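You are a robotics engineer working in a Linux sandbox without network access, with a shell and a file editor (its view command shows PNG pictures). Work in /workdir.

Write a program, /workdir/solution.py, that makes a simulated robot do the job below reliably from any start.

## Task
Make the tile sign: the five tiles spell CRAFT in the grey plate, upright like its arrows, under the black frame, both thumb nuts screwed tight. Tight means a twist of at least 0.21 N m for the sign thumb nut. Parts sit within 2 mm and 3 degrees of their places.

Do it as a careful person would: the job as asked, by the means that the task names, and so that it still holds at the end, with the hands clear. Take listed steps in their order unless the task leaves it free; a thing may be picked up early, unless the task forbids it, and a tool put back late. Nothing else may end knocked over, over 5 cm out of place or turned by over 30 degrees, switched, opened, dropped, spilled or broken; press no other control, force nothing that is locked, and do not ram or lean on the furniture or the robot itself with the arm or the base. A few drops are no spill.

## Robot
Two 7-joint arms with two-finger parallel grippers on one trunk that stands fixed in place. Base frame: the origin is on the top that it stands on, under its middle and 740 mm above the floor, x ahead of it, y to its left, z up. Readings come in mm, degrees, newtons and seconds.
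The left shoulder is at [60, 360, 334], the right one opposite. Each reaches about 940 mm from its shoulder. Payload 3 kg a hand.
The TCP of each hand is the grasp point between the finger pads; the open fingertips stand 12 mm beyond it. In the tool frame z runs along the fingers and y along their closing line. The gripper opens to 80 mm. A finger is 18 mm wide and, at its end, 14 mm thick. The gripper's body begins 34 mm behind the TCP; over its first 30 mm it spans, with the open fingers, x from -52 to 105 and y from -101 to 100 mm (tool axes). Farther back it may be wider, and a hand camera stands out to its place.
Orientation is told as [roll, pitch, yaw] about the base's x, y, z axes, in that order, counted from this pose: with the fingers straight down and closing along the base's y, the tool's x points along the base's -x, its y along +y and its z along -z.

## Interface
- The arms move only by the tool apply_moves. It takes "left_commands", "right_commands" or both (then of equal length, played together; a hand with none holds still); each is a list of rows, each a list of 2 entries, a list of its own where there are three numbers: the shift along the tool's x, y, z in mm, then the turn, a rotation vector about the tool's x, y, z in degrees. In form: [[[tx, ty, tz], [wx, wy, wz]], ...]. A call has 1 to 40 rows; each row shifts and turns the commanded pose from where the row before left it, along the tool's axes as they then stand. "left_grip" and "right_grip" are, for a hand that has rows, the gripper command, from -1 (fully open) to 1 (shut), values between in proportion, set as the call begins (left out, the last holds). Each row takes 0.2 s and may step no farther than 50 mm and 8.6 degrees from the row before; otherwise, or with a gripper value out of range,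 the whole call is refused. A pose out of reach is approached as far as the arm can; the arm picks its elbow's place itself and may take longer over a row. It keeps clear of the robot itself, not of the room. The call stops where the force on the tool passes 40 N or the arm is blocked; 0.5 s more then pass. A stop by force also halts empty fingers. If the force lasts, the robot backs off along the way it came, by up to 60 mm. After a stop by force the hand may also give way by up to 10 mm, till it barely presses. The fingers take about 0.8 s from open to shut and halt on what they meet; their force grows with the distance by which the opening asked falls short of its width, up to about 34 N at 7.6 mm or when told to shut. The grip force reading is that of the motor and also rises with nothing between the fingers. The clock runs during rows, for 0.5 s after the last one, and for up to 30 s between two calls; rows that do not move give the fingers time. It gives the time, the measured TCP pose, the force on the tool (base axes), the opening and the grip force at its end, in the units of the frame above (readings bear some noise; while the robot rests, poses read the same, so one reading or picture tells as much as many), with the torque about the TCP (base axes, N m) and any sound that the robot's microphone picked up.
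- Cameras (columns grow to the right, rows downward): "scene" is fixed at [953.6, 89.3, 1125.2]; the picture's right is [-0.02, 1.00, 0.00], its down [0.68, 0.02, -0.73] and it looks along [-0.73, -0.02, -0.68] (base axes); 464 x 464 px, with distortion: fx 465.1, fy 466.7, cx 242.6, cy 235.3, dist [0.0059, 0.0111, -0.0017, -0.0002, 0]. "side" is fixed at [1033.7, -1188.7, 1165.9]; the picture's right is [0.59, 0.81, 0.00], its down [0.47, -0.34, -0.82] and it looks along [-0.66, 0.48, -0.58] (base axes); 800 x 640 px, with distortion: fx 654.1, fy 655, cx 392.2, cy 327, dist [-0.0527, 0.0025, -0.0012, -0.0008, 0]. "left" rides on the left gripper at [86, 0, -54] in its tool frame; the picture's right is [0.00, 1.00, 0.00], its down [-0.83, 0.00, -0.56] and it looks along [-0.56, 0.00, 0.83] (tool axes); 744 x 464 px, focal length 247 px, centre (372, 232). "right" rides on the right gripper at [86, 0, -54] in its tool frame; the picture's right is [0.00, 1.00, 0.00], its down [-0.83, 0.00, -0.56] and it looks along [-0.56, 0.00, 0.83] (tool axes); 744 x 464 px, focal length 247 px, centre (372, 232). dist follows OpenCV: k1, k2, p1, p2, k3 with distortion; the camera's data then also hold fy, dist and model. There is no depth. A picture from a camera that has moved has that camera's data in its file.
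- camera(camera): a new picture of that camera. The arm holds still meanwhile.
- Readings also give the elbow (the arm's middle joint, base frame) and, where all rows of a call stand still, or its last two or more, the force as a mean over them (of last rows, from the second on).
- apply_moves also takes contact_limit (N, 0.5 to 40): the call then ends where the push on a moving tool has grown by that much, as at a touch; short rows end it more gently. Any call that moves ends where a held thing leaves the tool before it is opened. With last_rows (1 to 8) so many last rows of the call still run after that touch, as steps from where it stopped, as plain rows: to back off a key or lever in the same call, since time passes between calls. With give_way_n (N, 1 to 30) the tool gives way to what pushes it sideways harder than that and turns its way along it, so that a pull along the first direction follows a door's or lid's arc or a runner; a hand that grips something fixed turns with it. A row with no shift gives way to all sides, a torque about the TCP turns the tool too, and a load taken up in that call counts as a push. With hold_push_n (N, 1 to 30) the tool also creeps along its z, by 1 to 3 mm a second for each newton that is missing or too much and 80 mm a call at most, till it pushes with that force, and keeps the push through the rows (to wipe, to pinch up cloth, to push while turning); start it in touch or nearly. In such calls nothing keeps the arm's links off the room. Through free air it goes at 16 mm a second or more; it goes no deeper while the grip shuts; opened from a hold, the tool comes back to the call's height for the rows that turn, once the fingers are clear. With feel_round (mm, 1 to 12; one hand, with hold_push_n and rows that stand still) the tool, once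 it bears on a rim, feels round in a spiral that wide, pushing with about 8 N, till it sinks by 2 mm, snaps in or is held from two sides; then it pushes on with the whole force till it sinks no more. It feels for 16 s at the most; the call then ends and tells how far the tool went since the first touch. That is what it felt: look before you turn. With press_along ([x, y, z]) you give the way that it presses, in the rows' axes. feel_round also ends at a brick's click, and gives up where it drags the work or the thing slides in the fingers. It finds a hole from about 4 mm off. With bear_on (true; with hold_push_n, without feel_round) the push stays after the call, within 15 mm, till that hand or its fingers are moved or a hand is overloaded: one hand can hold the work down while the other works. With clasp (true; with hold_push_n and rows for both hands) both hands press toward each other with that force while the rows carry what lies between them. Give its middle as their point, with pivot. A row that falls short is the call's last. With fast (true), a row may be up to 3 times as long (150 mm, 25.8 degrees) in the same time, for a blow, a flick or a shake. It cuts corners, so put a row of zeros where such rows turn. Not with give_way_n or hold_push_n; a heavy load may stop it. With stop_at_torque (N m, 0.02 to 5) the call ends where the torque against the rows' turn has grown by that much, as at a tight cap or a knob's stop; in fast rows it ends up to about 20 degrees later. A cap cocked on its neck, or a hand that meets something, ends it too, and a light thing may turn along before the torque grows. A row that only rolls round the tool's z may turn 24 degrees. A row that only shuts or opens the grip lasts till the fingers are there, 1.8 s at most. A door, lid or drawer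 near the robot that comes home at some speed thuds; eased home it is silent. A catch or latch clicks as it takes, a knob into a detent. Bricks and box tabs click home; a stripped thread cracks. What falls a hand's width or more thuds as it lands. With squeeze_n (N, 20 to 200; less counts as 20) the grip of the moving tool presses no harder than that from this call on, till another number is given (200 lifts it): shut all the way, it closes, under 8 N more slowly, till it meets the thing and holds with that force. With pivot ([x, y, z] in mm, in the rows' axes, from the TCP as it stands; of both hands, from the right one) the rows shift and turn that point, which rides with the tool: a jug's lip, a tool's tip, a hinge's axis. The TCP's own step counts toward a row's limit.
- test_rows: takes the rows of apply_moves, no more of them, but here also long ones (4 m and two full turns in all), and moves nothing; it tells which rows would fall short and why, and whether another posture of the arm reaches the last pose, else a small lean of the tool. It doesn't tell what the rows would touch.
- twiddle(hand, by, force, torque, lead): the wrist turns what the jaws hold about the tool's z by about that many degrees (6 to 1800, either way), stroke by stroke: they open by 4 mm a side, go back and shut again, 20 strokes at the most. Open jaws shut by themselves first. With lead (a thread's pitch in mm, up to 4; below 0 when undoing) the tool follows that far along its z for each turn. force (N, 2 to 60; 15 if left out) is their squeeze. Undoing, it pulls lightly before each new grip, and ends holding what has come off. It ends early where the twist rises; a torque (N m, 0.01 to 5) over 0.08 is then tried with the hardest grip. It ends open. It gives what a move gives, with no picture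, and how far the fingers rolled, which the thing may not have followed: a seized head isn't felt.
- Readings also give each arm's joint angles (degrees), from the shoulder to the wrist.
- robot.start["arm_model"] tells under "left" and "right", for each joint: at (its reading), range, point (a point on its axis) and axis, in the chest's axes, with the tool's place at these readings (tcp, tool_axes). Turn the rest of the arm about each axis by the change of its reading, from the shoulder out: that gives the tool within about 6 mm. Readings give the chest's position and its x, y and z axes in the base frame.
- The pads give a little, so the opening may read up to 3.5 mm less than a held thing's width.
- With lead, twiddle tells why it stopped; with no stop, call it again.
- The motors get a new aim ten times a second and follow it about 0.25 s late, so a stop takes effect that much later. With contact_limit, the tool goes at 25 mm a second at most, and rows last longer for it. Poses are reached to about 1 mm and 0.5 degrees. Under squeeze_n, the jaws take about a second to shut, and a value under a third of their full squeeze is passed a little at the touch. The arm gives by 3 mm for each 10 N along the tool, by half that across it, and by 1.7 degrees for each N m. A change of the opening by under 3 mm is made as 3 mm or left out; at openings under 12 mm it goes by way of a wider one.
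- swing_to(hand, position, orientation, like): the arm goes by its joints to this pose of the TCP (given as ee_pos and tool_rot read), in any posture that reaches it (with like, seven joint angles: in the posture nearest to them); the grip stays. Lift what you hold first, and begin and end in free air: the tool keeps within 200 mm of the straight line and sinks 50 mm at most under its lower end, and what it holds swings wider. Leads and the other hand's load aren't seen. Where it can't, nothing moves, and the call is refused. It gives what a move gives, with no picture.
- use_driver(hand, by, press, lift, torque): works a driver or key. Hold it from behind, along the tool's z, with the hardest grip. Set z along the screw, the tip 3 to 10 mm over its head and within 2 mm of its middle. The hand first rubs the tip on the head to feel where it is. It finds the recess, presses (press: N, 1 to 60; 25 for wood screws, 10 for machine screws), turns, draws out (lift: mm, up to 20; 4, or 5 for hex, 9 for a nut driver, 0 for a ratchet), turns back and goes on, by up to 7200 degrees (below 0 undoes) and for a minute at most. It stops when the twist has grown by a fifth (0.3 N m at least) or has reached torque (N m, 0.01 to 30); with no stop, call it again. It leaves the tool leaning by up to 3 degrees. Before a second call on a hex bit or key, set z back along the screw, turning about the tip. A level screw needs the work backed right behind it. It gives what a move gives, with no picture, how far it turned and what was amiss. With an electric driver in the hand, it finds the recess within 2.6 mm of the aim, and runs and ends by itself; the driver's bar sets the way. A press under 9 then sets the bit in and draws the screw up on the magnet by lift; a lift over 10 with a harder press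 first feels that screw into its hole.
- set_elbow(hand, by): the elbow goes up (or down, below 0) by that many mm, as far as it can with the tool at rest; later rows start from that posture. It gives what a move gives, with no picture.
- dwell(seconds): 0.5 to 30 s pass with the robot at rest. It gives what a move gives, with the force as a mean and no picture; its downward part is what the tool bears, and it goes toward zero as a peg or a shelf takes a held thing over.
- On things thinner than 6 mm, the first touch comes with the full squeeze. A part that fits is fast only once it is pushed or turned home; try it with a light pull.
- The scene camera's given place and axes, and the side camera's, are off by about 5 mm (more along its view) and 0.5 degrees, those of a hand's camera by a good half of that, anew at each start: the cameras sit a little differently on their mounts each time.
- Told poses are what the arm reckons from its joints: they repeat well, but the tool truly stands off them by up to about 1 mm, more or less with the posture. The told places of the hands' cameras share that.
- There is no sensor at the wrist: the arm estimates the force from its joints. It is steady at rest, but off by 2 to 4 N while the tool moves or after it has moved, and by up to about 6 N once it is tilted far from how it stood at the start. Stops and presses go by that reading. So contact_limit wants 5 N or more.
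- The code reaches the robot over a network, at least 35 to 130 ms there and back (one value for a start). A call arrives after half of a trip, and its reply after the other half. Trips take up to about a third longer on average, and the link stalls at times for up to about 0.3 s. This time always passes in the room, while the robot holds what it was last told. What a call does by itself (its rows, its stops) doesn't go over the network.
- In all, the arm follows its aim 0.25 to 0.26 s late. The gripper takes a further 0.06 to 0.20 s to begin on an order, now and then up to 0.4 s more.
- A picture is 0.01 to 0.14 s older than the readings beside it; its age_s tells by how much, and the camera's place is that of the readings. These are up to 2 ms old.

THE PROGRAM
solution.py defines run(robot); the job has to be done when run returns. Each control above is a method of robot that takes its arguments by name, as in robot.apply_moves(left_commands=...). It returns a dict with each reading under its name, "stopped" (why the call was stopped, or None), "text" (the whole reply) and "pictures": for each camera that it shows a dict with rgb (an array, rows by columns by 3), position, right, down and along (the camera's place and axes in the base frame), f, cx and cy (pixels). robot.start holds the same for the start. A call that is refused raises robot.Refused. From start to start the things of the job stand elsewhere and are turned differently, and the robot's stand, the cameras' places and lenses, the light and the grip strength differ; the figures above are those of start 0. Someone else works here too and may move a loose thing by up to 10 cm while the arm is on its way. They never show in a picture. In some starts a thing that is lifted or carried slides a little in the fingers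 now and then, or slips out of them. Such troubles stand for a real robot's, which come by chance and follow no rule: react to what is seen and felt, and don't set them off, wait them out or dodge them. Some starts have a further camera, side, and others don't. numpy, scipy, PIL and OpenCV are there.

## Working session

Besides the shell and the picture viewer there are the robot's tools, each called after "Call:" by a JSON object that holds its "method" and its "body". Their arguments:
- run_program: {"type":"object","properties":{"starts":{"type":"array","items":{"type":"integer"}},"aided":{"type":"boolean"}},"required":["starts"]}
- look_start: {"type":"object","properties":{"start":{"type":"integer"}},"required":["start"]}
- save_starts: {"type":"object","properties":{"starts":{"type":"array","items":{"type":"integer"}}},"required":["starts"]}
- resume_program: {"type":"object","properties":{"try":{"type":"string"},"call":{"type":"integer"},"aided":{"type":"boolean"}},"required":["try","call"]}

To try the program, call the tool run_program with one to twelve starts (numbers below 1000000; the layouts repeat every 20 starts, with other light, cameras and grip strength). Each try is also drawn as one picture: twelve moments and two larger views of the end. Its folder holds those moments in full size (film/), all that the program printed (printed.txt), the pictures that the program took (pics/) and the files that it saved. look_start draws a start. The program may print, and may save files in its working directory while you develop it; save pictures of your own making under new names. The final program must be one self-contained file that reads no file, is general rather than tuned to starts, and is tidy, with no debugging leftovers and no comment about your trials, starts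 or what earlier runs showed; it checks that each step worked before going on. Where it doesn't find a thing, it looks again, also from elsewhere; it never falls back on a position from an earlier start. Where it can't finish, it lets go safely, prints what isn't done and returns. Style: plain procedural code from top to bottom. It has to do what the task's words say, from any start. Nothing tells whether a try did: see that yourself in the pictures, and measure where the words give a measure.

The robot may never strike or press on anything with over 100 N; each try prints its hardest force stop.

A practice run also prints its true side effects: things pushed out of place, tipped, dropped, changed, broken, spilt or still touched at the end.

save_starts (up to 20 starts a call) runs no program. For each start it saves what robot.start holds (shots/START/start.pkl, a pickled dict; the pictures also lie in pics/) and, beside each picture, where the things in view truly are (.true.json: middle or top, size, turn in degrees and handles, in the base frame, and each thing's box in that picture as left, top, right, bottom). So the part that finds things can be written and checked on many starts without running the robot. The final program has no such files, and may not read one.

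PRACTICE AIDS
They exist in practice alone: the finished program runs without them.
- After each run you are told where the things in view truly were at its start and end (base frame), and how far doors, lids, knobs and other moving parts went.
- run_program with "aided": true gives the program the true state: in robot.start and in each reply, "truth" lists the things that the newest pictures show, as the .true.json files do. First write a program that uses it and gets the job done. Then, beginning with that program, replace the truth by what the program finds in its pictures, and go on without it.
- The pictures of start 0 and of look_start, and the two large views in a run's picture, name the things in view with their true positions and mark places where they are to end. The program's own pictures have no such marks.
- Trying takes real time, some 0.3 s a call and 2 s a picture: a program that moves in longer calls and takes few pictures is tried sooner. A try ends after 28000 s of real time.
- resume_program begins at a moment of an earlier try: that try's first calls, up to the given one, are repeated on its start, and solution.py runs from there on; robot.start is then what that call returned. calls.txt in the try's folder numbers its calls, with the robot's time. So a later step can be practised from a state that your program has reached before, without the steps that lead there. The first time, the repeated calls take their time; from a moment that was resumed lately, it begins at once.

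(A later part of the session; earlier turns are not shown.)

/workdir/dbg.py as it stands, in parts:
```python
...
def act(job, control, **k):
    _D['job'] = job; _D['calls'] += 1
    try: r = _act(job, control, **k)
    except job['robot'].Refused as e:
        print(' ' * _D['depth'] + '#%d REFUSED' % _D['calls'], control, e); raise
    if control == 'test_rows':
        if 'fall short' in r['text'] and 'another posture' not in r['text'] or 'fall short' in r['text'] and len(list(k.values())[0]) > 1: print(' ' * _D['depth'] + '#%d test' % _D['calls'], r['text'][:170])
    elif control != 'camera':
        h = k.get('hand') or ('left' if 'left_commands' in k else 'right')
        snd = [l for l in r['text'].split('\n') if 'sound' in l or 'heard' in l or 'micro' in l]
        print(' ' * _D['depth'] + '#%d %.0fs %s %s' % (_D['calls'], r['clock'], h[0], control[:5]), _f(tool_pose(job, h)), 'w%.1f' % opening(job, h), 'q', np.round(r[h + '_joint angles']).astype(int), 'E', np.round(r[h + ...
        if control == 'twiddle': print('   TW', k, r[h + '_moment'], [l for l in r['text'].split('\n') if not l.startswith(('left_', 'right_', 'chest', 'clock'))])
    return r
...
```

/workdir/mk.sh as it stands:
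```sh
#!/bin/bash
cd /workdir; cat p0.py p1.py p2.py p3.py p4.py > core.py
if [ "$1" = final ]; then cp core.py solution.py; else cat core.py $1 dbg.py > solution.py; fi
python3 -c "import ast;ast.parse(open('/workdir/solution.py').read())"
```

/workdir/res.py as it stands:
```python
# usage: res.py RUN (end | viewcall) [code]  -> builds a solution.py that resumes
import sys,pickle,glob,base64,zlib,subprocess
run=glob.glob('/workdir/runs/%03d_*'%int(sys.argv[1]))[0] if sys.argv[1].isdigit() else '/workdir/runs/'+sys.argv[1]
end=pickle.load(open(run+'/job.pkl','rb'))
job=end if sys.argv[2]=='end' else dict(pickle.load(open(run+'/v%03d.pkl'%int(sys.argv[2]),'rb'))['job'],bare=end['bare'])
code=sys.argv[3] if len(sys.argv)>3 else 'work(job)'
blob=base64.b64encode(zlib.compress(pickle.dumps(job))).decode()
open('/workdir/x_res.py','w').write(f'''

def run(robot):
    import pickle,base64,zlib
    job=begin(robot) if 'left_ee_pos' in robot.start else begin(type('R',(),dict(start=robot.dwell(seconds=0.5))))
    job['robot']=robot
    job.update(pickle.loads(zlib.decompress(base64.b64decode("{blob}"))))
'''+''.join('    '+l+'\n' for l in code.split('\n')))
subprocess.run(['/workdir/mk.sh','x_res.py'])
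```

```bash
cd /workdir && ./lg 016 300
```

```text
#1 475s l apply T[264.6 88.5 135.1|-154.9 t2.4] w44.6 q [-74  19 117 165 -33  28 -81] F [1.1, -1.3, -0.5] 
#2 480s l swing T[429.4 389.8 540.4|0.0 t0.1] w44.6 q [ -4 -32   0 119   0  93  -4] F [0.4, -1.1, -0.4] 
#3 483s r swing T[265.2 87.7 135.1|59.9 t0.0] w29.9 q [ 60  10   6 139  -2  31   7] F [-0.9, -1.3, -2.2] 
#5 484s r apply T[265.1 88.0 85.0|59.9 t0.0] w29.9 q [ 60  18   5 139  -4  24   8] F [-0.8, 1.3, -1.2] 
#6 485s r apply T[265.1 87.9 84.9|59.9 t0.0] w41.9 q [ 60  18   5 139  -4  24   8] F [-0.8, 1.3, -1.2] 
 spot  plate v7 [261.   -75.25  11.12] 130 = P[257.9 -71.5 11.3|-92.7 t0.0] 
see_plate  v7 = True P[257.9 -71.5 11.3|-92.7 t0.0]
spot  second nut v7 (265 88 42) 20 = P[265.3 88.2 42.1|0.0 t0.0] 
   truth [('plate', [257.0, -71.0, 19.0], -93.0, 0), ('thumb', [265.0, 89.0, 34.0], 10.0, 0)] [-0.15, -0.08, -0.06]
[[ 250.47 -231.36   11.27]
 [ 265.38   88.29   11.27]]
 #8 487s r apply T[265.3 88.5 61.2|61.3 t0.1] w41.9 q [ 62  21   3 138  -3  21   6] F [0.7, -0.3, -0.4] 
 #9 488s r apply T[265.7 88.1 57.8|59.9 t0.1] w41.9 q [ 62  22   3 138  -3  20   7] F [0.9, 0.2, 0.0] 
line_up  right T[265.3 88.2 57.6|60.0 t0.0] = None 
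 #10 490s r apply T[266.1 88.4 46.0|59.9 t0.1] w41.9 q [ 62  24   3 137  -3  19   8] F [2.5, -0.4, 0.7] 
sink  right 45.56 = 0.44 
#11 505s r twidd T[265.0 88.3 45.5|3.5 t0.5] w44.6 q [ 74  24  -7 137   8  19  57] F [1.2, -0.3, -0.7] STOP the twist at the wrist rose to the torque asked for
   TW {'hand': 'right', 'by': 720, 'force': 15, 'lead': 1.0, 'torque': 0.3} [0.03, 0.08, -0.07] ['fingers rolled: 86.0', 'strokes: 3', 'stopped: the twist at the wrist rose to the torque asked for']
clock: 505.4
left_ee_pos: [429.7, 389.8, 540.1]
left_tool_rot: [0.2, 0.0, 0.0]
left_ft_force: [0.6, -1.2, -0.3]
left_mean force: [0.65, -1.13, -0.35]
left_moment: [0.09, 0.17, -0.11]
left_gripper_width: 44.6
left_gripper_force: 0.1
left_joint angles: [-4.3, -31.9, -0.2, 119.1, -0.2, 92.7, -4.5]
left_elbow: [-37.0, 353.0, 646.0]
right_ee_pos: [265.0, 88.3, 45.5]
right_tool_rot: [-0.1, -0.5, 3.5]
right_ft_force: [1.2, -0.3, -0.7]
right_mean force: [1.13, -0.37, -0.65]
right_moment: [0.03, 0.08, -0.07]
right_gripper_width: 44.6
right_gripper_force: 0.0
right_joint angles: [73.9, 24.1, -7.1, 137.3, 7.6, 18.8, 56.7]
right_elbow: [126.0, -167.0, 589.0]
chest position: [-0.0, 0.2, 334.0]
chest axes: [[1.0, 0.0, 0.0], [0.0, 1.0, 0.0], [0.0, 0.0, 1.0]]
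fingers rolled: 86.0
strokes: 3
stopped: the twist at the wrist rose to the torque asked for
 spot  plate v12 [257.93 -71.53  11.27] 130 = None 
see_plate  v12 = False P[257.9 -71.5 11.3|-92.7 t0.0]
   truth [('plate', [258.0, -71.0, 19.0], -93.0, 0), ('thumb', [281.0, 295.0, 16.0], 49.0, 0), ('thumb', [266.0, 88.0, 34.0], -101.0, 0)] [0.03, 0.08, -0.07]
END ['C', 'R', 'A', 'F', 'T', 'frame'] {} 12 calls 45 s
```

```bash
cd /workdir && tail -3 runs/016*/calls.txt && python3 res.py 16 end 'job["done"]=list("CRAFT")+["frame"]
def tr():
    print("   truth",[(x["name"][5:10],x["centre"],x["yaw"],x["tilt"]) for x in job["now"].get("truth",[]) if "nut" in x["name"] or "plate" in x["name"]], job["now"]["right_moment"])
hand="right"
set_fingers(job,hand,0,squeeze_n=200); tr()
act(job,"dwell",seconds=1.0); tr()
for d in [-0.5]*8+[-2,-2,-4]+[1]*4+[2]*10:
    act(job,"apply_moves",right_commands=[[[0,0,0],[0,0,d]],STILL,STILL]); print(d,job["now"]["right_moment"],job["now"]["right_gripper_force"],job["now"]["right_tool_rot"])
    if d in (-4,): look(job,hand); tr()
look(job,hand); tr()
'; sed -i "s/h = k.get('hand') or ('left' if 'left_commands' in k else 'right')/h = k.get('hand') or ('left' if 'left_commands' in k else 'right')/" dbg.py
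```

```text
283 489.5 s apply_moves
284 505.4 s twiddle
285 505.5 s camera
```

Call:
{"method": "resume_program", "body": {"try": "016_start8", "call": 285, "aided": true}}

```text
start 8: the program ran to its end; ended at 537 s after 29 calls; force stops 0; side effects: ts nut1 is still touched; picture: runs/017_start8/film.png
truly, at the start (base frame, mm): sign plate middle [251.0, -74.0, 19.0], turned -96.0 degrees; purple letter tile middle [392.0, 194.0, 20.0], turned -81.0 degrees; green letter tile middle [378.0, 283.0, 20.0], turned 9.0 degrees; yellow letter tile middle [303.0, 180.0, 20.0], turned -81.0 degrees; red letter tile middle [365.0, -341.0, 20.0], turned 179.0 degrees; blue letter tile middle [363.0, -431.0, 20.0], turned -91.0 degrees; sign frame middle [408.0, -77.0, 23.0], turned -83.0 degrees; sign thumb nut middle [281.0, 295.0, 16.0], turned 49.0 degrees; sign thumb nut middle [291.0, -377.0, 16.0], turned 41.0 degrees; frame rest board middle [408.0, -77.0, 10.0], turned -83.0 degrees; right tile board middle [319.0, -385.0, 8.0], turned -91.0 degrees; left tile board middle [340.0, 231.0, 8.0], turned -81.0 degrees; first print browser page middle [363.0, -792.0, 553.0], turned to -44.0 degrees (shut -55.0, open 55.0)
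truly, at the end (base frame, mm): sign plate middle [258.0, -71.0, 19.0], turned -93.0 degrees; purple letter tile middle [252.0, -187.0, 16.0], turned -93.0 degrees; green letter tile middle [258.0, -71.0, 16.0], turned -93.0 degrees; yellow letter tile middle [261.0, -14.0, 16.0], turned -93.0 degrees; red letter tile middle [264.0, 44.0, 16.0], turned -93.0 degrees; blue letter tile middle [255.0, -129.0, 16.0], turned -93.0 degrees; sign frame middle [258.0, -71.0, 25.0], turned -93.0 degrees; sign thumb nut middle [266.0, 88.0, 34.0], turned -110.0 degrees; left tile board middle [340.0, 231.0, 8.0], turned -81.0 degrees; frame rest board middle [408.0, -77.0, 10.0], turned -83.0 degrees
truly, parts that move: first print browser page turns from -55 (shut) to 55 (open) degrees: -44 at the start, -44 to -44 on the way, -44 at the end
                               
                                                                                                                                                                                                        
                                                                                                                                                                                                        
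                                                                                                                                                                                                        
                                                                                                                                                                                                        
                                                                                                                                                                                                        
                                                                                                                                                                                                        
                                                                                                                                                                                                        
                                                                                                                                                                                                        
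                                                                                                                                                                                                        
                                                                                                                                                                                                        
                                                                                                                                                                                                        
                                                                                                                                                                                                        
END ['C', 'R', 'A', 'F', 'T', 'frame'] {} 29 calls 79 s
```

```bash
cd /workdir && ./lg 017 200 | grep -v '^#'
```

```text
   truth [('plate', [258.0, -71.0, 19.0], -93.0, 0), ('thumb', [281.0, 295.0, 16.0], 49.0, 0), ('thumb', [266.0, 88.0, 34.0], -101.0, 0)] [0.01, 0.05, -0.06]
   truth [('plate', [258.0, -71.0, 19.0], -93.0, 0), ('thumb', [281.0, 295.0, 16.0], 49.0, 0), ('thumb', [266.0, 88.0, 34.0], -101.0, 0)] [0.0, 0.05, -0.06]
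-0.5 [0.03, 0.09, -0.16] 30.7 [-0.1, -0.5, 3.9]
-0.5 [0.05, 0.08, -0.15] 30.9 [-0.1, -0.5, 4.3]
-0.5 [0.01, 0.05, -0.15] 30.8 [-0.1, -0.5, 4.7]
-0.5 [0.05, 0.1, -0.14] 30.6 [-0.1, -0.5, 5.1]
-0.5 [0.02, 0.12, -0.18] 30.8 [-0.1, -0.5, 5.7]
-0.5 [0.01, 0.09, -0.17] 30.9 [-0.1, -0.5, 6.1]
-0.5 [0.04, 0.07, -0.18] 31.0 [-0.1, -0.5, 6.7]
-0.5 [0.05, 0.07, -0.15] 30.8 [-0.1, -0.5, 7.1]
-2 [0.07, 0.15, -0.11] 31.0 [-0.1, -0.5, 9.2]
-2 [0.08, 0.22, -0.12] 30.9 [-0.1, -0.5, 11.3]
-4 [-0.02, 0.02, -0.13] 30.6 [-0.1, -0.5, 15.3]
   truth [('plate', [258.0, -71.0, 19.0], -93.0, 0), ('thumb', [281.0, 295.0, 16.0], 49.0, 0), ('thumb', [266.0, 88.0, 34.0], -90.0, 0)] [-0.02, 0.02, -0.13]
1 [0.05, -0.01, -0.01] 30.7 [-0.1, -0.5, 14.5]
1 [0.08, 0.0, 0.01] 30.2 [-0.1, -0.5, 13.6]
1 [0.13, 0.05, 0.0] 31.0 [-0.1, -0.5, 12.6]
1 [0.04, 0.06, -0.01] 30.3 [-0.1, -0.5, 11.7]
2 [-0.06, -0.03, -0.04] 31.6 [-0.1, -0.5, 9.6]
2 [-0.09, 0.04, -0.03] 30.5 [-0.1, -0.5, 7.8]
2 [-0.14, 0.05, -0.04] 30.8 [-0.2, -0.5, 5.6]
2 [-0.16, 0.04, 0.05] 31.0 [-0.2, -0.5, 3.9]
2 [-0.13, -0.06, 0.12] 31.1 [-0.2, -0.5, 1.8]
2 [-0.02, 0.0, 0.12] 31.2 [-0.2, -0.5, -0.2]
2 [0.0, 0.07, 0.13] 31.6 [-0.2, -0.5, -2.1]
2 [0.15, 0.04, 0.15] 31.1 [-0.2, -0.5, -4.0]
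2 [0.04, -0.05, 0.27] 31.5 [-0.2, -0.6, -6.1]
2 [0.11, -0.2, 0.19] 31.0 [0.0, -0.6, -8.1]
   truth [('plate', [258.0, -71.0, 19.0], -93.0, 0), ('thumb', [281.0, 295.0, 16.0], 49.0, 0), ('thumb', [266.0, 88.0, 34.0], -110.0, 0)] [0.11, -0.2, 0.19]
END ['C', 'R', 'A', 'F', 'T', 'frame'] {} 29 calls 79 s
```

```bash
cd /workdir && tail -1 runs/017*/calls.txt && python3 res.py 17 end 'job["done"]=list("CRAFT")+["frame"]
def tr():
    return [(x["name"][5:10],x["centre"],x["yaw"]) for x in job["now"].get("truth",[]) if ("nut" in x["name"] and x["centre"][2]>25) or "plate" in x["name"]]
hand="right"
for d in [3]*22+[-2]*6:
    r=act(job,"apply_moves",right_commands=[[[0,0,0],[0,0,d]],STILL]); print(d,job["now"]["right_moment"],job["now"]["right_ft_force"],job["now"]["right_tool_rot"],tr(),[l for l in r["text"].split("\n") if not l.startswith(("left_", "right_", "chest", "clock"))])
'
```

```text
314 537.1 s camera
```

Call:
{"method": "resume_program", "body": {"try": "017_start8", "call": 314, "aided": true}}

```text
start 8: the program ran to its end; ended at 564 s after 28 calls; force stops 0; side effects: ts nut1 is still touched; picture: runs/018_start8/film.png
truly, at the start (base frame, mm): sign plate middle [251.0, -74.0, 19.0], turned -96.0 degrees; purple letter tile middle [392.0, 194.0, 20.0], turned -81.0 degrees; green letter tile middle [378.0, 283.0, 20.0], turned 9.0 degrees; yellow letter tile middle [303.0, 180.0, 20.0], turned -81.0 degrees; red letter tile middle [365.0, -341.0, 20.0], turned 179.0 degrees; blue letter tile middle [363.0, -431.0, 20.0], turned -91.0 degrees; sign frame middle [408.0, -77.0, 23.0], turned -83.0 degrees; sign thumb nut middle [281.0, 295.0, 16.0], turned 49.0 degrees; sign thumb nut middle [291.0, -377.0, 16.0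], turned 41.0 degrees; frame rest board middle [408.0, -77.0, 10.0], turned -83.0 degrees; right tile board middle [319.0, -385.0, 8.0], turned -91.0 degrees; left tile board middle [340.0, 231.0, 8.0], turned -81.0 degrees; first print browser page middle [363.0, -792.0, 553.0], turned to -44.0 degrees (shut -55.0, open 55.0)
truly, at the end (base frame, mm): sign plate middle [258.0, -71.0, 19.0], turned -93.0 degrees; purple letter tile middle [252.0, -187.0, 16.0], turned -93.0 degrees; green letter tile middle [258.0, -71.0, 16.0], turned -93.0 degrees; yellow letter tile middle [261.0, -14.0, 16.0], turned -93.0 degrees; red letter tile middle [263.0, 44.0, 16.0], turned -93.0 degrees; blue letter tile middle [255.0, -130.0, 16.0], turned -93.0 degrees; sign frame middle [258.0, -71.0, 25.0], turned -93.0 degrees; sign thumb nut middle [281.0, 295.0, 16.0], turned 49.0 degrees; sign thumb nut middle [265.0, 88.0, 34.0], turned -110.0 degrees; left tile board middle [340.0, 231.0, 8.0], turned -81.0 degrees; frame rest board middle [408.0, -77.0, 10.0], turned -83.0 degrees
truly, parts that move: first print browser page turns from -55 (shut) to 55 (open) degrees: -44 at the start, -44 to -44 on the way, -44 at the end
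                               
                                                                                                                                                                                                        
                                                                                                                                                                                                        
                                                                                                                                                                                                        
                                                                                                                                                                                                        
                                                                                                                                                                                                        
                                                                                                                                                                                                        
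                                                                                                                                                                                                        
                                                                                                                                                                                                        
                                                                                                                                                                                                        
                                                                                                                                                                                                        
                                                                                                                                                                                                        
                                                                                                                                                                                                        
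END ['C', 'R', 'A', 'F', 'T', 'frame'] {} 28 calls 70 s
```

```bash
cd /workdir && ./lg 018 250 | grep -v '^#'
```

```text
3 [-0.01, -0.1, 0.2] [0.5, -0.9, -0.8] [0.0, -0.6, -10.9] [('plate', [258.0, -71.0, 19.0], -93.0), ('thumb', [266.0, 88.0, 34.0], -111.0)] ["right joints allow a turn about the tool's z of: [80.0, -330.0]"]
3 [-0.12, -0.19, 0.22] [-0.4, 0.0, -2.0] [-0.1, -0.7, -13.9] [('plate', [258.0, -71.0, 19.0], -93.0), ('thumb', [266.0, 88.0, 34.0], -112.0)] ["right joints allow a turn about the tool's z of: [80.0, -330.0]"]
3 [-0.16, -0.06, 0.18] [-0.1, 1.1, -0.2] [0.1, -0.6, -17.1] [('plate', [258.0, -71.0, 19.0], -93.0), ('thumb', [266.0, 88.0, 34.0], -113.0)] ["right joints allow a turn about the tool's z of: [70.0, -340.0]"]
3 [0.1, -0.03, 0.17] [0.3, -0.7, -0.5] [0.0, -0.6, -20.3] [('plate', [258.0, -71.0, 19.0], -93.0), ('thumb', [266.0, 88.0, 34.0], -113.0)] ["right joints allow a turn about the tool's z of: [70.0, -340.0]"]
3 [0.03, 0.0, 0.04] [0.9, 0.6, -0.6] [-0.1, -0.7, -23.2] [('plate', [258.0, -71.0, 19.0], -93.0), ('thumb', [266.0, 88.0, 34.0], -113.0)] ["right joints allow a turn about the tool's z of: [70.0, -340.0]"]
3 [0.01, 0.05, -0.01] [0.2, -0.5, -0.8] [0.0, -0.5, -26.3] [('plate', [258.0, -71.0, 19.0], -93.0), ('thumb', [266.0, 88.0, 34.0], -114.0)] ["right joints allow a turn about the tool's z of: [70.0, -340.0]"]
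3 [0.18, -0.03, 0.02] [0.6, 1.8, -1.6] [0.3, -0.4, -29.5] [('plate', [258.0, -71.0, 19.0], -93.0), ('thumb', [266.0, 88.0, 34.0], -114.0)] ["right joints allow a turn about the tool's z of: [60.0, -350.0]"]
3 [0.0, 0.1, 0.03] [1.8, 2.6, -2.7] [0.3, -0.4, -32.5] [('plate', [258.0, -71.0, 19.0], -93.0), ('thumb', [266.0, 88.0, 34.0], -114.0)] ["right joints allow a turn about the tool's z of: [60.0, -350.0]"]
3 [-0.09, 0.03, -0.02] [0.4, 3.4, -1.4] [0.4, -0.4, -35.5] [('plate', [258.0, -71.0, 19.0], -93.0), ('thumb', [266.0, 88.0, 34.0], -114.0)] ["right joints allow a turn about the tool's z of: [60.0, -350.0]"]
3 [-0.05, 0.04, 0.16] [1.4, -0.5, -1.8] [0.4, -0.4, -38.3] [('plate', [258.0, -71.0, 19.0], -93.0), ('thumb', [266.0, 88.0, 34.0], -114.0)] ["right joints allow a turn about the tool's z of: [50.0, -360.0]"]
3 [0.14, -0.12, 0.25] [-0.5, -1.2, -0.7] [0.3, -0.4, -41.0] [('plate', [258.0, -71.0, 19.0], -93.0), ('thumb', [266.0, 88.0, 34.0], -114.0)] ["right joints allow a turn about the tool's z of: [50.0, -360.0]"]
3 [-0.07, -0.09, 0.21] [-0.6, 0.0, -0.6] [0.3, -0.4, -43.9] [('plate', [258.0, -71.0, 19.0], -93.0), ('thumb', [266.0, 88.0, 34.0], -115.0)] ["right joints allow a turn about the tool's z of: [50.0, -360.0]"]
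3 [-0.17, 0.02, 0.13] [0.5, 1.2, 0.3] [0.2, -0.5, -47.3] [('plate', [258.0, -71.0, 19.0], -93.0), ('thumb', [266.0, 88.0, 34.0], -116.0)] ["right joints allow a turn about the tool's z of: [40.0, -360.0]"]
3 [-0.08, 0.28, 0.03] [2.8, 0.3, 0.1] [0.1, -0.5, -50.0] [('plate', [258.0, -71.0, 19.0], -93.0), ('thumb', [266.0, 88.0, 34.0], -117.0)] ["right joints allow a turn about the tool's z of: [40.0, -360.0]"]
3 [0.03, 0.04, 0.06] [3.0, -0.5, -1.4] [0.4, -0.3, -53.3] [('plate', [258.0, -71.0, 19.0], -93.0), ('thumb', [266.0, 88.0, 34.0], -117.0)] ["right joints allow a turn about the tool's z of: [40.0, -360.0]"]
3 [-0.12, 0.14, -0.06] [1.0, 2.0, -1.7] [0.3, -0.3, -56.3] [('plate', [258.0, -71.0, 19.0], -93.0), ('thumb', [266.0, 88.0, 34.0], -118.0)] ["right joints allow a turn about the tool's z of: [40.0, -360.0]"]
3 [-0.07, -0.01, 0.05] [3.0, -0.1, -1.4] [0.3, -0.2, -59.3] [('plate', [258.0, -71.0, 19.0], -93.0), ('thumb', [266.0, 88.0, 34.0], -118.0)] ["right joints allow a turn about the tool's z of: [30.0, -360.0]"]
3 [0.04, 0.04, 0.09] [0.0, -0.2, 1.1] [0.2, -0.2, -62.4] [('plate', [258.0, -71.0, 19.0], -93.0), ('thumb', [266.0, 88.0, 34.0], -118.0)] ["right joints allow a turn about the tool's z of: [30.0, -360.0]"]
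3 [0.06, 0.15, 0.05] [4.9, 0.4, -0.5] [0.2, -0.2, -65.5] [('plate', [258.0, -71.0, 19.0], -93.0), ('thumb', [266.0, 88.0, 34.0], -118.0)] ["right joints allow a turn about the tool's z of: [30.0, -360.0]"]
3 [-0.03, 0.15, -0.04] [4.1, 1.3, -2.1] [0.2, -0.3, -68.7] [('plate', [258.0, -71.0, 19.0], -93.0), ('thumb', [266.0, 88.0, 34.0], -118.0)] ["right joints allow a turn about the tool's z of: [20.0, -360.0]"]
3 [-0.02, -0.11, -0.12] [0.7, 0.7, -1.5] [0.1, -0.2, -71.4] [('plate', [258.0, -71.0, 19.0], -93.0), ('thumb', [265.0, 88.0, 34.0], -118.0)] ["right joints allow a turn about the tool's z of: [20.0, -360.0]"]
3 [0.13, 0.13, 0.01] [1.4, -0.8, -0.4] [0.4, -0.2, -74.0] [('plate', [258.0, -71.0, 19.0], -93.0), ('thumb', [265.0, 88.0, 34.0], -118.0)] ["right joints allow a turn about the tool's z of: [20.0, -360.0]"]
-2 [0.12, 0.02, -0.23] [0.8, -0.4, -0.6] [0.3, -0.1, -72.9] [('plate', [258.0, -71.0, 19.0], -93.0), ('thumb', [265.0, 88.0, 34.0], -118.0)] ["right joints allow a turn about the tool's z of: [20.0, -360.0]"]
-2 [0.12, -0.19, -0.23] [-1.9, -2.0, 1.8] [0.2, -0.1, -71.1] [('plate', [258.0, -71.0, 19.0], -93.0), ('thumb', [265.0, 88.0, 34.0], -117.0)] ["right joints allow a turn about the tool's z of: [20.0, -360.0]"]
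-2 [0.26, -0.07, -0.44] [-0.1, -1.2, -0.8] [0.2, -0.1, -69.1] [('plate', [258.0, -71.0, 19.0], -93.0), ('thumb', [265.0, 88.0, 34.0], -116.0)] ["right joints allow a turn about the tool's z of: [20.0, -360.0]"]
-2 [0.23, -0.13, -0.31] [0.2, -1.5, -0.6] [0.3, -0.2, -67.1] [('plate', [258.0, -71.0, 19.0], -93.0), ('thumb', [265.0, 88.0, 34.0], -114.0)] ["right joints allow a turn about the tool's z of: [30.0, -360.0]"]
-2 [0.09, 0.12, -0.36] [-0.2, -0.7, -0.5] [0.3, -0.1, -65.0] [('plate', [258.0, -71.0, 19.0], -93.0), ('thumb', [265.0, 88.0, 34.0], -112.0)] ["right joints allow a turn about the tool's z of: [30.0, -360.0]"]
-2 [0.11, 0.14, -0.34] [0.4, -0.7, 0.1] [0.3, -0.1, -63.0] [('plate', [258.0, -71.0, 19.0], -93.0), ('thumb', [265.0, 88.0, 34.0], -110.0)] ["right joints allow a turn about the tool's z of: [30.0, -360.0]"]
END ['C', 'R', 'A', 'F', 'T', 'frame'] {} 28 calls 70 s
```

```bash
cd /workdir && python3 res.py 16 end 'job["done"]=list("CRAFT")+["frame"]
def tr():
    return [(x["name"][5:10],x["centre"],x["yaw"]) for x in job["now"].get("truth",[]) if ("nut" in x["name"] and x["centre"][2]>25) or "plate" in x["name"]]
hand="right"
def roll(by,step,first=[],**k):
    n=int(np.ceil(abs(by)/step))
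    r=act(job,"apply_moves",right_commands=first+[[[0,0,0],[0,0,by/n]]]*n,**k); print("ROLL",by,step,k,r["right_moment"],r["right_gripper_force"],r["right_tool_rot"],tr(),[l for l in r["text"].split("\n") if not l.startswith(("left_", "right", "chest", "clock"))])
roll(-130,24,[[[0,0,2.5],[0,0,0]]])
roll(-60,24,[STILL],right_grip=1,squeeze_n=200)
roll(200,24,stop_at_torque=0.2)
for k in range(11): roll(3,3)
roll(-120,24,[STILL],right_grip=0)
roll(-50,24,[STILL],right_grip=1)
roll(22,8)
roll(60,2,stop_at_torque=0.3)
roll(60,8)
roll(-60,24,[STILL],right_grip=0)
roll(90,24,[STILL],right_grip=1)
roll(-60,24,[STILL],right_grip=0)
roll(1,24,[STILL],right_grip=1)
for k in range(12): roll(-2,3)
'
```

```text
(no output)
```

Call:
{"method": "resume_program", "body": {"try": "016_start8", "call": 285, "aided": true}}

```text
start 8: the program ran to its end; ended at 550 s after 35 calls; force stops 0; side effects: ts nut1 is still touched; picture: runs/019_start8/film.png
truly, at the start (base frame, mm): sign plate middle [251.0, -74.0, 19.0], turned -96.0 degrees; purple letter tile middle [392.0, 194.0, 20.0], turned -81.0 degrees; green letter tile middle [378.0, 283.0, 20.0], turned 9.0 degrees; yellow letter tile middle [303.0, 180.0, 20.0], turned -81.0 degrees; red letter tile middle [365.0, -341.0, 20.0], turned 179.0 degrees; blue letter tile middle [363.0, -431.0, 20.0], turned -91.0 degrees; sign frame middle [408.0, -77.0, 23.0], turned -83.0 degrees; sign thumb nut middle [281.0, 295.0, 16.0], turned 49.0 degrees; sign thumb nut middle [291.0, -377.0, 16.0], turned 41.0 degrees; frame rest board middle [408.0, -77.0, 10.0], turned -83.0 degrees; right tile board middle [319.0, -385.0, 8.0], turned -91.0 degrees; left tile board middle [340.0, 231.0, 8.0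], turned -81.0 degrees; first print browser page middle [363.0, -792.0, 553.0], turned to -44.0 degrees (shut -55.0, open 55.0)
truly, at the end (base frame, mm): sign plate middle [258.0, -72.0, 19.0], turned -93.0 degrees; purple letter tile middle [252.0, -187.0, 16.0], turned -93.0 degrees; green letter tile middle [258.0, -72.0, 16.0], turned -93.0 degrees; yellow letter tile middle [260.0, -14.0, 16.0], turned -93.0 degrees; red letter tile middle [263.0, 44.0, 16.0], turned -93.0 degrees; blue letter tile middle [255.0, -130.0, 16.0], turned -93.0 degrees; sign frame middle [258.0, -71.0, 25.0], turned -93.0 degrees; sign thumb nut middle [281.0, 295.0, 16.0], turned 49.0 degrees; sign thumb nut middle [265.0, 88.0, 34.0], turned -114.0 degrees; left tile board middle [340.0, 231.0, 8.0], turned -81.0 degrees; frame rest board middle [408.0, -77.0, 10.0], turned -83.0 degrees
truly, parts that move: first print browser page turns from -55 (shut) to 55 (open) degrees: -44 at the start, -44 to -44 on the way, -44 at the end
                              
                                                                                                                                                                                                        
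                                                                                                                                                                                                        
                                                                                                                                                                                                        
                                                                                                                                                                                                        
                                                                                                                                                                                                        
                                                                                                                                                                                                        
                                                                                                                                                                                                        
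                                                                                                                                                                                                        
                                                                                                                                                                                                        
                                                                                                                                                                                                        
                                                                                                                                                                                                        
                                                                                                                                                                                                        
END ['C', 'R', 'A', 'F', 'T', 'frame'] {} 35 calls 106 s
```

```bash
cd /workdir && ./lg 019 250 | cut -c1-230
```

```text
#1 508s r apply T[265.2 88.1 42.5|133.4 t0.3] w44.6 q [ 43  26  19 136 -25  20 -50] F [0.9, 0.8, -1.3] 
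ROLL -130 24 {} [-0.06, -0.07, -0.04] 0.0 [-0.1, 0.3, 133.4] [('plate', [258.0, -71.0, 19.0], -93.0), ('thumb', [266.0, 88.0, 34.0], -101.0)] []
#2 510s r apply T[265.5 88.3 42.6|-166.6 t0.4] w29.2 q [  32   29   29  135  -37   23 -102] F [0.3, -1.2, -0.7] 
ROLL -60 24 {'right_grip': 1, 'squeeze_n': 200} [0.15, -0.03, 0.01] 30.7 [-0.1, 0.4, -166.6] [('plate', [258.0, -71.0, 19.0], -93.0), ('thumb', [265.0, 88.0, 34.0], -41.0)] []
#3 511s r apply T[265.6 87.6 42.3|125.1 t0.1] w28.5 q [ 45  26  17 136 -23  20 -43] F [0.9, 0.9, -1.6] STOP row 4 (right hand): the torque grew by the amount asked; the commanded pose is now the measured one
ROLL 200 24 {'stop_at_torque': 0.2} [-0.06, 0.15, -0.22] 30.2 [-0.1, 0.0, 125.1] [('plate', [258.0, -71.0, 19.0], -93.0), ('thumb', [265.0, 89.0, 34.0], -100.0)] ['row 4 (right hand): the torque grew by the amount asked; the comma
#4 512s r apply T[265.5 87.7 42.3|123.1 t0.1] w28.5 q [ 45  26  17 136 -22  20 -42] F [0.3, 0.8, -0.9] 
ROLL 3 3 {} [-0.08, 0.03, 0.23] 31.2 [-0.1, 0.0, 123.1] [('plate', [258.0, -71.0, 19.0], -93.0), ('thumb', [265.0, 89.0, 34.0], -101.0)] []
#5 512s r apply T[265.5 87.7 42.3|120.0 t0.1] w28.5 q [ 46  26  16 137 -22  20 -39] F [1.2, -0.3, -1.9] 
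ROLL 3 3 {} [0.02, 0.12, 0.27] 31.4 [-0.1, 0.0, 120.0] [('plate', [258.0, -71.0, 19.0], -93.0), ('thumb', [265.0, 89.0, 34.0], -104.0)] []
#6 513s r apply T[265.4 87.7 42.3|117.2 t0.1] w28.5 q [ 46  26  16 137 -21  20 -37] F [2.3, -0.5, 0.4] 
ROLL 3 3 {} [0.11, 0.14, 0.3] 30.8 [-0.1, 0.1, 117.2] [('plate', [258.0, -71.0, 19.0], -93.0), ('thumb', [265.0, 89.0, 34.0], -106.0)] []
#7 514s r apply T[265.4 87.8 42.3|114.2 t0.1] w28.5 q [ 47  26  16 137 -20  20 -34] F [-0.1, 0.0, -1.1] 
ROLL 3 3 {} [0.0, -0.1, 0.24] 30.7 [-0.1, 0.1, 114.2] [('plate', [258.0, -71.0, 19.0], -93.0), ('thumb', [265.0, 89.0, 34.0], -109.0)] []
#8 515s r apply T[265.4 87.8 42.3|111.2 t0.1] w28.5 q [ 48  26  15 137 -20  20 -32] F [0.4, -0.7, -1.0] 
ROLL 3 3 {} [0.11, 0.0, 0.27] 31.3 [-0.1, 0.1, 111.2] [('plate', [258.0, -71.0, 19.0], -93.0), ('thumb', [265.0, 89.0, 34.0], -112.0)] []
#9 516s r apply T[265.3 87.8 42.3|108.2 t0.1] w28.5 q [ 48  25  14 137 -19  20 -29] F [0.2, 1.0, -1.1] 
ROLL 3 3 {} [-0.04, -0.02, 0.32] 31.0 [-0.1, 0.1, 108.2] [('plate', [258.0, -71.0, 19.0], -93.0), ('thumb', [265.0, 89.0, 34.0], -114.0)] []
#10 516s r apply T[265.2 88.2 42.3|104.9 t0.1] w29.0 q [ 49  25  14 137 -18  20 -26] F [0.7, 0.1, -0.6] 
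ROLL 3 3 {} [-0.02, -0.09, 0.23] 30.8 [-0.1, 0.1, 104.9] [('plate', [258.0, -71.0, 19.0], -93.0), ('thumb', [265.0, 89.0, 34.0], -115.0)] []
#11 517s r apply T[265.3 88.1 42.2|102.2 t0.1] w29.2 q [ 49  25  13 137 -18  20 -24] F [-0.5, -1.8, -0.1] 
ROLL 3 3 {} [0.08, -0.06, 0.22] 30.9 [0.0, 0.1, 102.2] [('plate', [258.0, -71.0, 19.0], -93.0), ('thumb', [265.0, 89.0, 34.0], -115.0)] []
#12 518s r apply T[265.3 88.0 42.2|99.1 t0.1] w29.2 q [ 50  25  13 137 -17  19 -22] F [-0.3, -1.3, -0.8] 
ROLL 3 3 {} [0.2, 0.0, 0.26] 31.5 [0.0, 0.1, 99.1] [('plate', [258.0, -71.0, 19.0], -93.0), ('thumb', [265.0, 89.0, 34.0], -116.0)] []
#13 519s r apply T[265.2 88.3 42.2|95.8 t0.1] w29.2 q [ 51  25  12 137 -16  19 -19] F [0.2, -1.8, -0.9] 
ROLL 3 3 {} [0.27, -0.07, 0.06] 30.5 [0.0, 0.1, 95.8] [('plate', [258.0, -71.0, 19.0], -93.0), ('thumb', [265.0, 89.0, 34.0], -116.0)] []
#14 519s r apply T[265.3 87.8 42.2|92.7 t0.0] w29.2 q [ 51  25  12 137 -15  19 -16] F [0.8, -0.3, -0.6] 
ROLL 3 3 {} [0.03, 0.09, 0.14] 31.0 [0.0, 0.0, 92.7] [('plate', [258.0, -71.0, 19.0], -93.0), ('thumb', [265.0, 89.0, 34.0], -116.0)] []
#15 521s r apply T[266.1 87.2 42.8|-146.9 t0.4] w40.2 q [  27   30   33  135  -42   25 -118] F [-0.1, -0.4, -2.4] 
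ROLL -120 24 {'right_grip': 0} [0.08, -0.02, -0.14] 0.1 [0.1, 0.4, -146.9] [('plate', [258.0, -71.0, 19.0], -93.0), ('thumb', [265.0, 89.0, 34.0], -116.0)] []
#16 523s r apply T[265.2 87.7 42.8|-97.6 t0.2] w28.5 q [  18   34   42  134  -51   29 -162] F [0.7, -1.0, -1.2] 
ROLL -50 24 {'right_grip': 1} [-0.03, 0.01, -0.08] 31.0 [0.2, 0.0, -97.6] [('plate', [258.0, -72.0, 19.0], -93.0), ('thumb', [265.0, 88.0, 34.0], -84.0)] []
#17 524s r apply T[265.5 87.8 42.8|-119.1 t0.1] w28.5 q [  21   33   38  134  -47   27 -142] F [0.2, -0.5, -0.4] 
ROLL 22 8 {} [0.04, 0.17, 0.24] 30.6 [0.1, 0.0, -119.1] [('plate', [258.0, -72.0, 19.0], -93.0), ('thumb', [266.0, 88.0, 34.0], -103.0)] []
#18 532s r apply T[265.8 88.0 42.8|-179.2 t0.1] w29.2 q [ 32  29  29 135 -36  23 -90] F [-0.4, -0.1, -1.5] 
ROLL 60 2 {'stop_at_torque': 0.3} [-0.19, -0.14, 0.08] 30.2 [0.1, 0.1, -179.2] [('plate', [258.0, -72.0, 19.0], -93.0), ('thumb', [266.0, 88.0, 34.0], -118.0)] []
#19 535s r apply T[265.8 87.9 42.4|120.6 t0.1] w29.4 q [ 45  26  17 136 -22  20 -39] F [1.2, -0.5, 0.5] 
ROLL 60 8 {} [0.1, 0.13, 0.13] 30.7 [0.1, 0.1, 120.6] [('plate', [258.0, -72.0, 19.0], -93.0), ('thumb', [266.0, 88.0, 34.0], -119.0)] []
#20 536s r apply T[265.7 88.1 42.6|-179.1 t0.0] w40.2 q [ 32  29  29 135 -36  23 -90] F [1.7, 0.7, -3.1] 
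ROLL -60 24 {'right_grip': 0} [-0.08, 0.06, -0.07] 0.2 [0.0, 0.0, -179.1] [('plate', [258.0, -72.0, 19.0], -93.0), ('thumb', [266.0, 88.0, 34.0], -119.0)] []
#21 538s r apply T[265.9 87.5 42.3|90.6 t0.3] w29.4 q [ 52  25  11 137 -15  19 -14] F [0.2, -0.3, -0.5] 
ROLL 90 24 {'right_grip': 1} [0.09, 0.24, 0.08] 30.5 [-0.2, -0.2, 90.6] [('plate', [258.0, -72.0, 19.0], -93.0), ('thumb', [266.0, 88.0, 34.0], -119.0)] []
#22 540s r apply T[265.1 88.1 42.6|150.9 t0.0] w40.5 q [ 38  27  23 136 -30  21 -64] F [0.3, -0.8, -1.2] 
ROLL -60 24 {'right_grip': 0} [0.07, 0.02, 0.01] 0.0 [0.0, 0.0, 150.9] [('plate', [258.0, -72.0, 19.0], -93.0), ('thumb', [266.0, 88.0, 34.0], -119.0)] []
#23 541s r apply T[265.0 88.1 42.5|149.8 t0.0] w29.2 q [ 38  27  23 136 -29  21 -63] F [-0.1, -0.3, -0.7] 
ROLL 1 24 {'right_grip': 1} [0.04, -0.03, 0.18] 31.4 [0.0, 0.0, 149.8] [('plate', [258.0, -72.0, 19.0], -93.0), ('thumb', [266.0, 88.0, 34.0], -119.0)] []
#24 542s r apply T[265.2 88.0 42.5|150.9 t0.0] w29.2 q [ 38  27  23 136 -29  21 -64] F [-3.1, -1.2, 0.7] 
ROLL -2 3 {} [0.13, 0.03, -0.17] 30.7 [0.0, 0.0, 150.9] [('plate', [258.0, -72.0, 19.0], -93.0), ('thumb', [266.0, 88.0, 34.0], -119.0)] []
#25 542s r apply T[265.6 87.8 42.5|153.1 t0.0] w29.2 q [ 37  27  24 136 -30  22 -66] F [0.1, 0.6, 1.1] 
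ROLL -2 3 {} [-0.13, 0.17, -0.18] 31.5 [0.0, 0.0, 153.1] [('plate', [258.0, -72.0, 19.0], -93.0), ('thumb', [266.0, 88.0, 34.0], -119.0)] []
#26 543s r apply T[265.8 87.7 42.6|155.2 t0.0] w29.2 q [ 37  27  24 136 -30  22 -68] F [0.5, -0.5, -0.1] 
ROLL -2 3 {} [0.03, 0.0, -0.27] 31.2 [0.0, 0.0, 155.2] [('plate', [258.0, -72.0, 19.0], -93.0), ('thumb', [266.0, 88.0, 34.0], -118.0)] []
#27 544s r apply T[265.6 87.8 42.6|157.3 t0.1] w29.2 q [ 36  27  24 136 -31  22 -70] F [0.2, -1.8, -1.0] 
ROLL -2 3 {} [0.12, -0.02, -0.16] 30.4 [0.1, 0.0, 157.3] [('plate', [258.0, -72.0, 19.0], -93.0), ('thumb', [266.0, 88.0, 34.0], -118.0)] []
#28 545s r apply T[265.6 87.8 42.6|159.1 t0.1] w29.2 q [ 36  28  25 136 -31  22 -72] F [0.8, -1.4, -2.3] 
ROLL -2 3 {} [0.01, 0.08, -0.15] 31.0 [0.1, 0.0, 159.1] [('plate', [258.0, -72.0, 19.0], -93.0), ('thumb', [266.0, 88.0, 34.0], -118.0)] []
#29 545s r apply T[265.9 87.7 42.6|161.2 t0.1] w29.0 q [ 36  28  25 136 -32  22 -73] F [-0.2, 1.1, -3.0] 
ROLL -2 3 {} [-0.18, -0.08, -0.18] 30.5 [0.1, 0.0, 161.2] [('plate', [258.0, -72.0, 19.0], -93.0), ('thumb', [266.0, 88.0, 34.0], -118.0)] []
#30 546s r apply T[266.0 87.7 42.6|163.2 t0.1] w28.8 q [ 35  28  26 136 -32  22 -75] F [0.6, 2.2, -0.8] 
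ROLL -2 3 {} [-0.24, -0.03, -0.09] 31.2 [0.1, 0.0, 163.2] [('plate', [258.0, -72.0, 19.0], -93.0), ('thumb', [266.0, 88.0, 34.0], -118.0)] []
#31 547s r apply T[265.8 87.8 42.6|165.4 t0.1] w28.5 q [ 35  28  26 136 -33  22 -77] F [0.5, 1.2, 0.3] 
ROLL -2 3 {} [-0.18, -0.06, -0.18] 30.9 [0.1, 0.0, 165.4] [('plate', [258.0, -72.0, 19.0], -93.0), ('thumb', [266.0, 88.0, 34.0], -118.0)] []
#32 548s r apply T[265.8 87.8 42.6|167.0 t0.1] w28.5 q [ 34  28  26 136 -33  23 -78] F [0.2, 0.1, -0.2] 
ROLL -2 3 {} [-0.1, -0.06, -0.32] 31.1 [0.1, 0.0, 167.0] [('plate', [258.0, -72.0, 19.0], -93.0), ('thumb', [266.0, 88.0, 34.0], -117.0)] []
#33 548s r apply T[265.9 87.8 42.6|169.0 t0.2] w28.5 q [ 34  28  27 135 -33  23 -80] F [0.4, 0.0, -1.9] 
ROLL -2 3 {} [-0.2, -0.07, -0.36] 31.0 [0.2, 0.0, 169.0] [('plate', [258.0, -72.0, 19.0], -93.0), ('thumb', [266.0, 88.0, 34.0], -117.0)] []
#34 549s r apply T[266.0 87.8 42.6|170.8 t0.2] w28.5 q [ 34  28  27 135 -34  23 -81] F [3.1, -0.9, -1.8] 
ROLL -2 3 {} [-0.05, 0.08, -0.48] 31.1 [0.2, 0.0, 170.8] [('plate', [258.0, -72.0, 19.0], -93.0), ('thumb', [266.0, 88.0, 34.0], -116.0)] []
#35 550s r apply T[265.8 87.8 42.6|172.8 t0.2] w28.5 q [ 33  28  27 135 -34  23 -83] F [2.0, -0.4, -1.3] 
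ROLL -2 3 {} [0.03, 0.17, -0.36] 31.0 [0.2, 0.0, 172.8] [('plate', [258.0, -72.0, 19.0], -93.0), ('thumb', [265.0, 88.0, 34.0], -114.0)] []
END ['C', 'R', 'A', 'F', 'T', 'frame'] {} 35 calls 106 s
```

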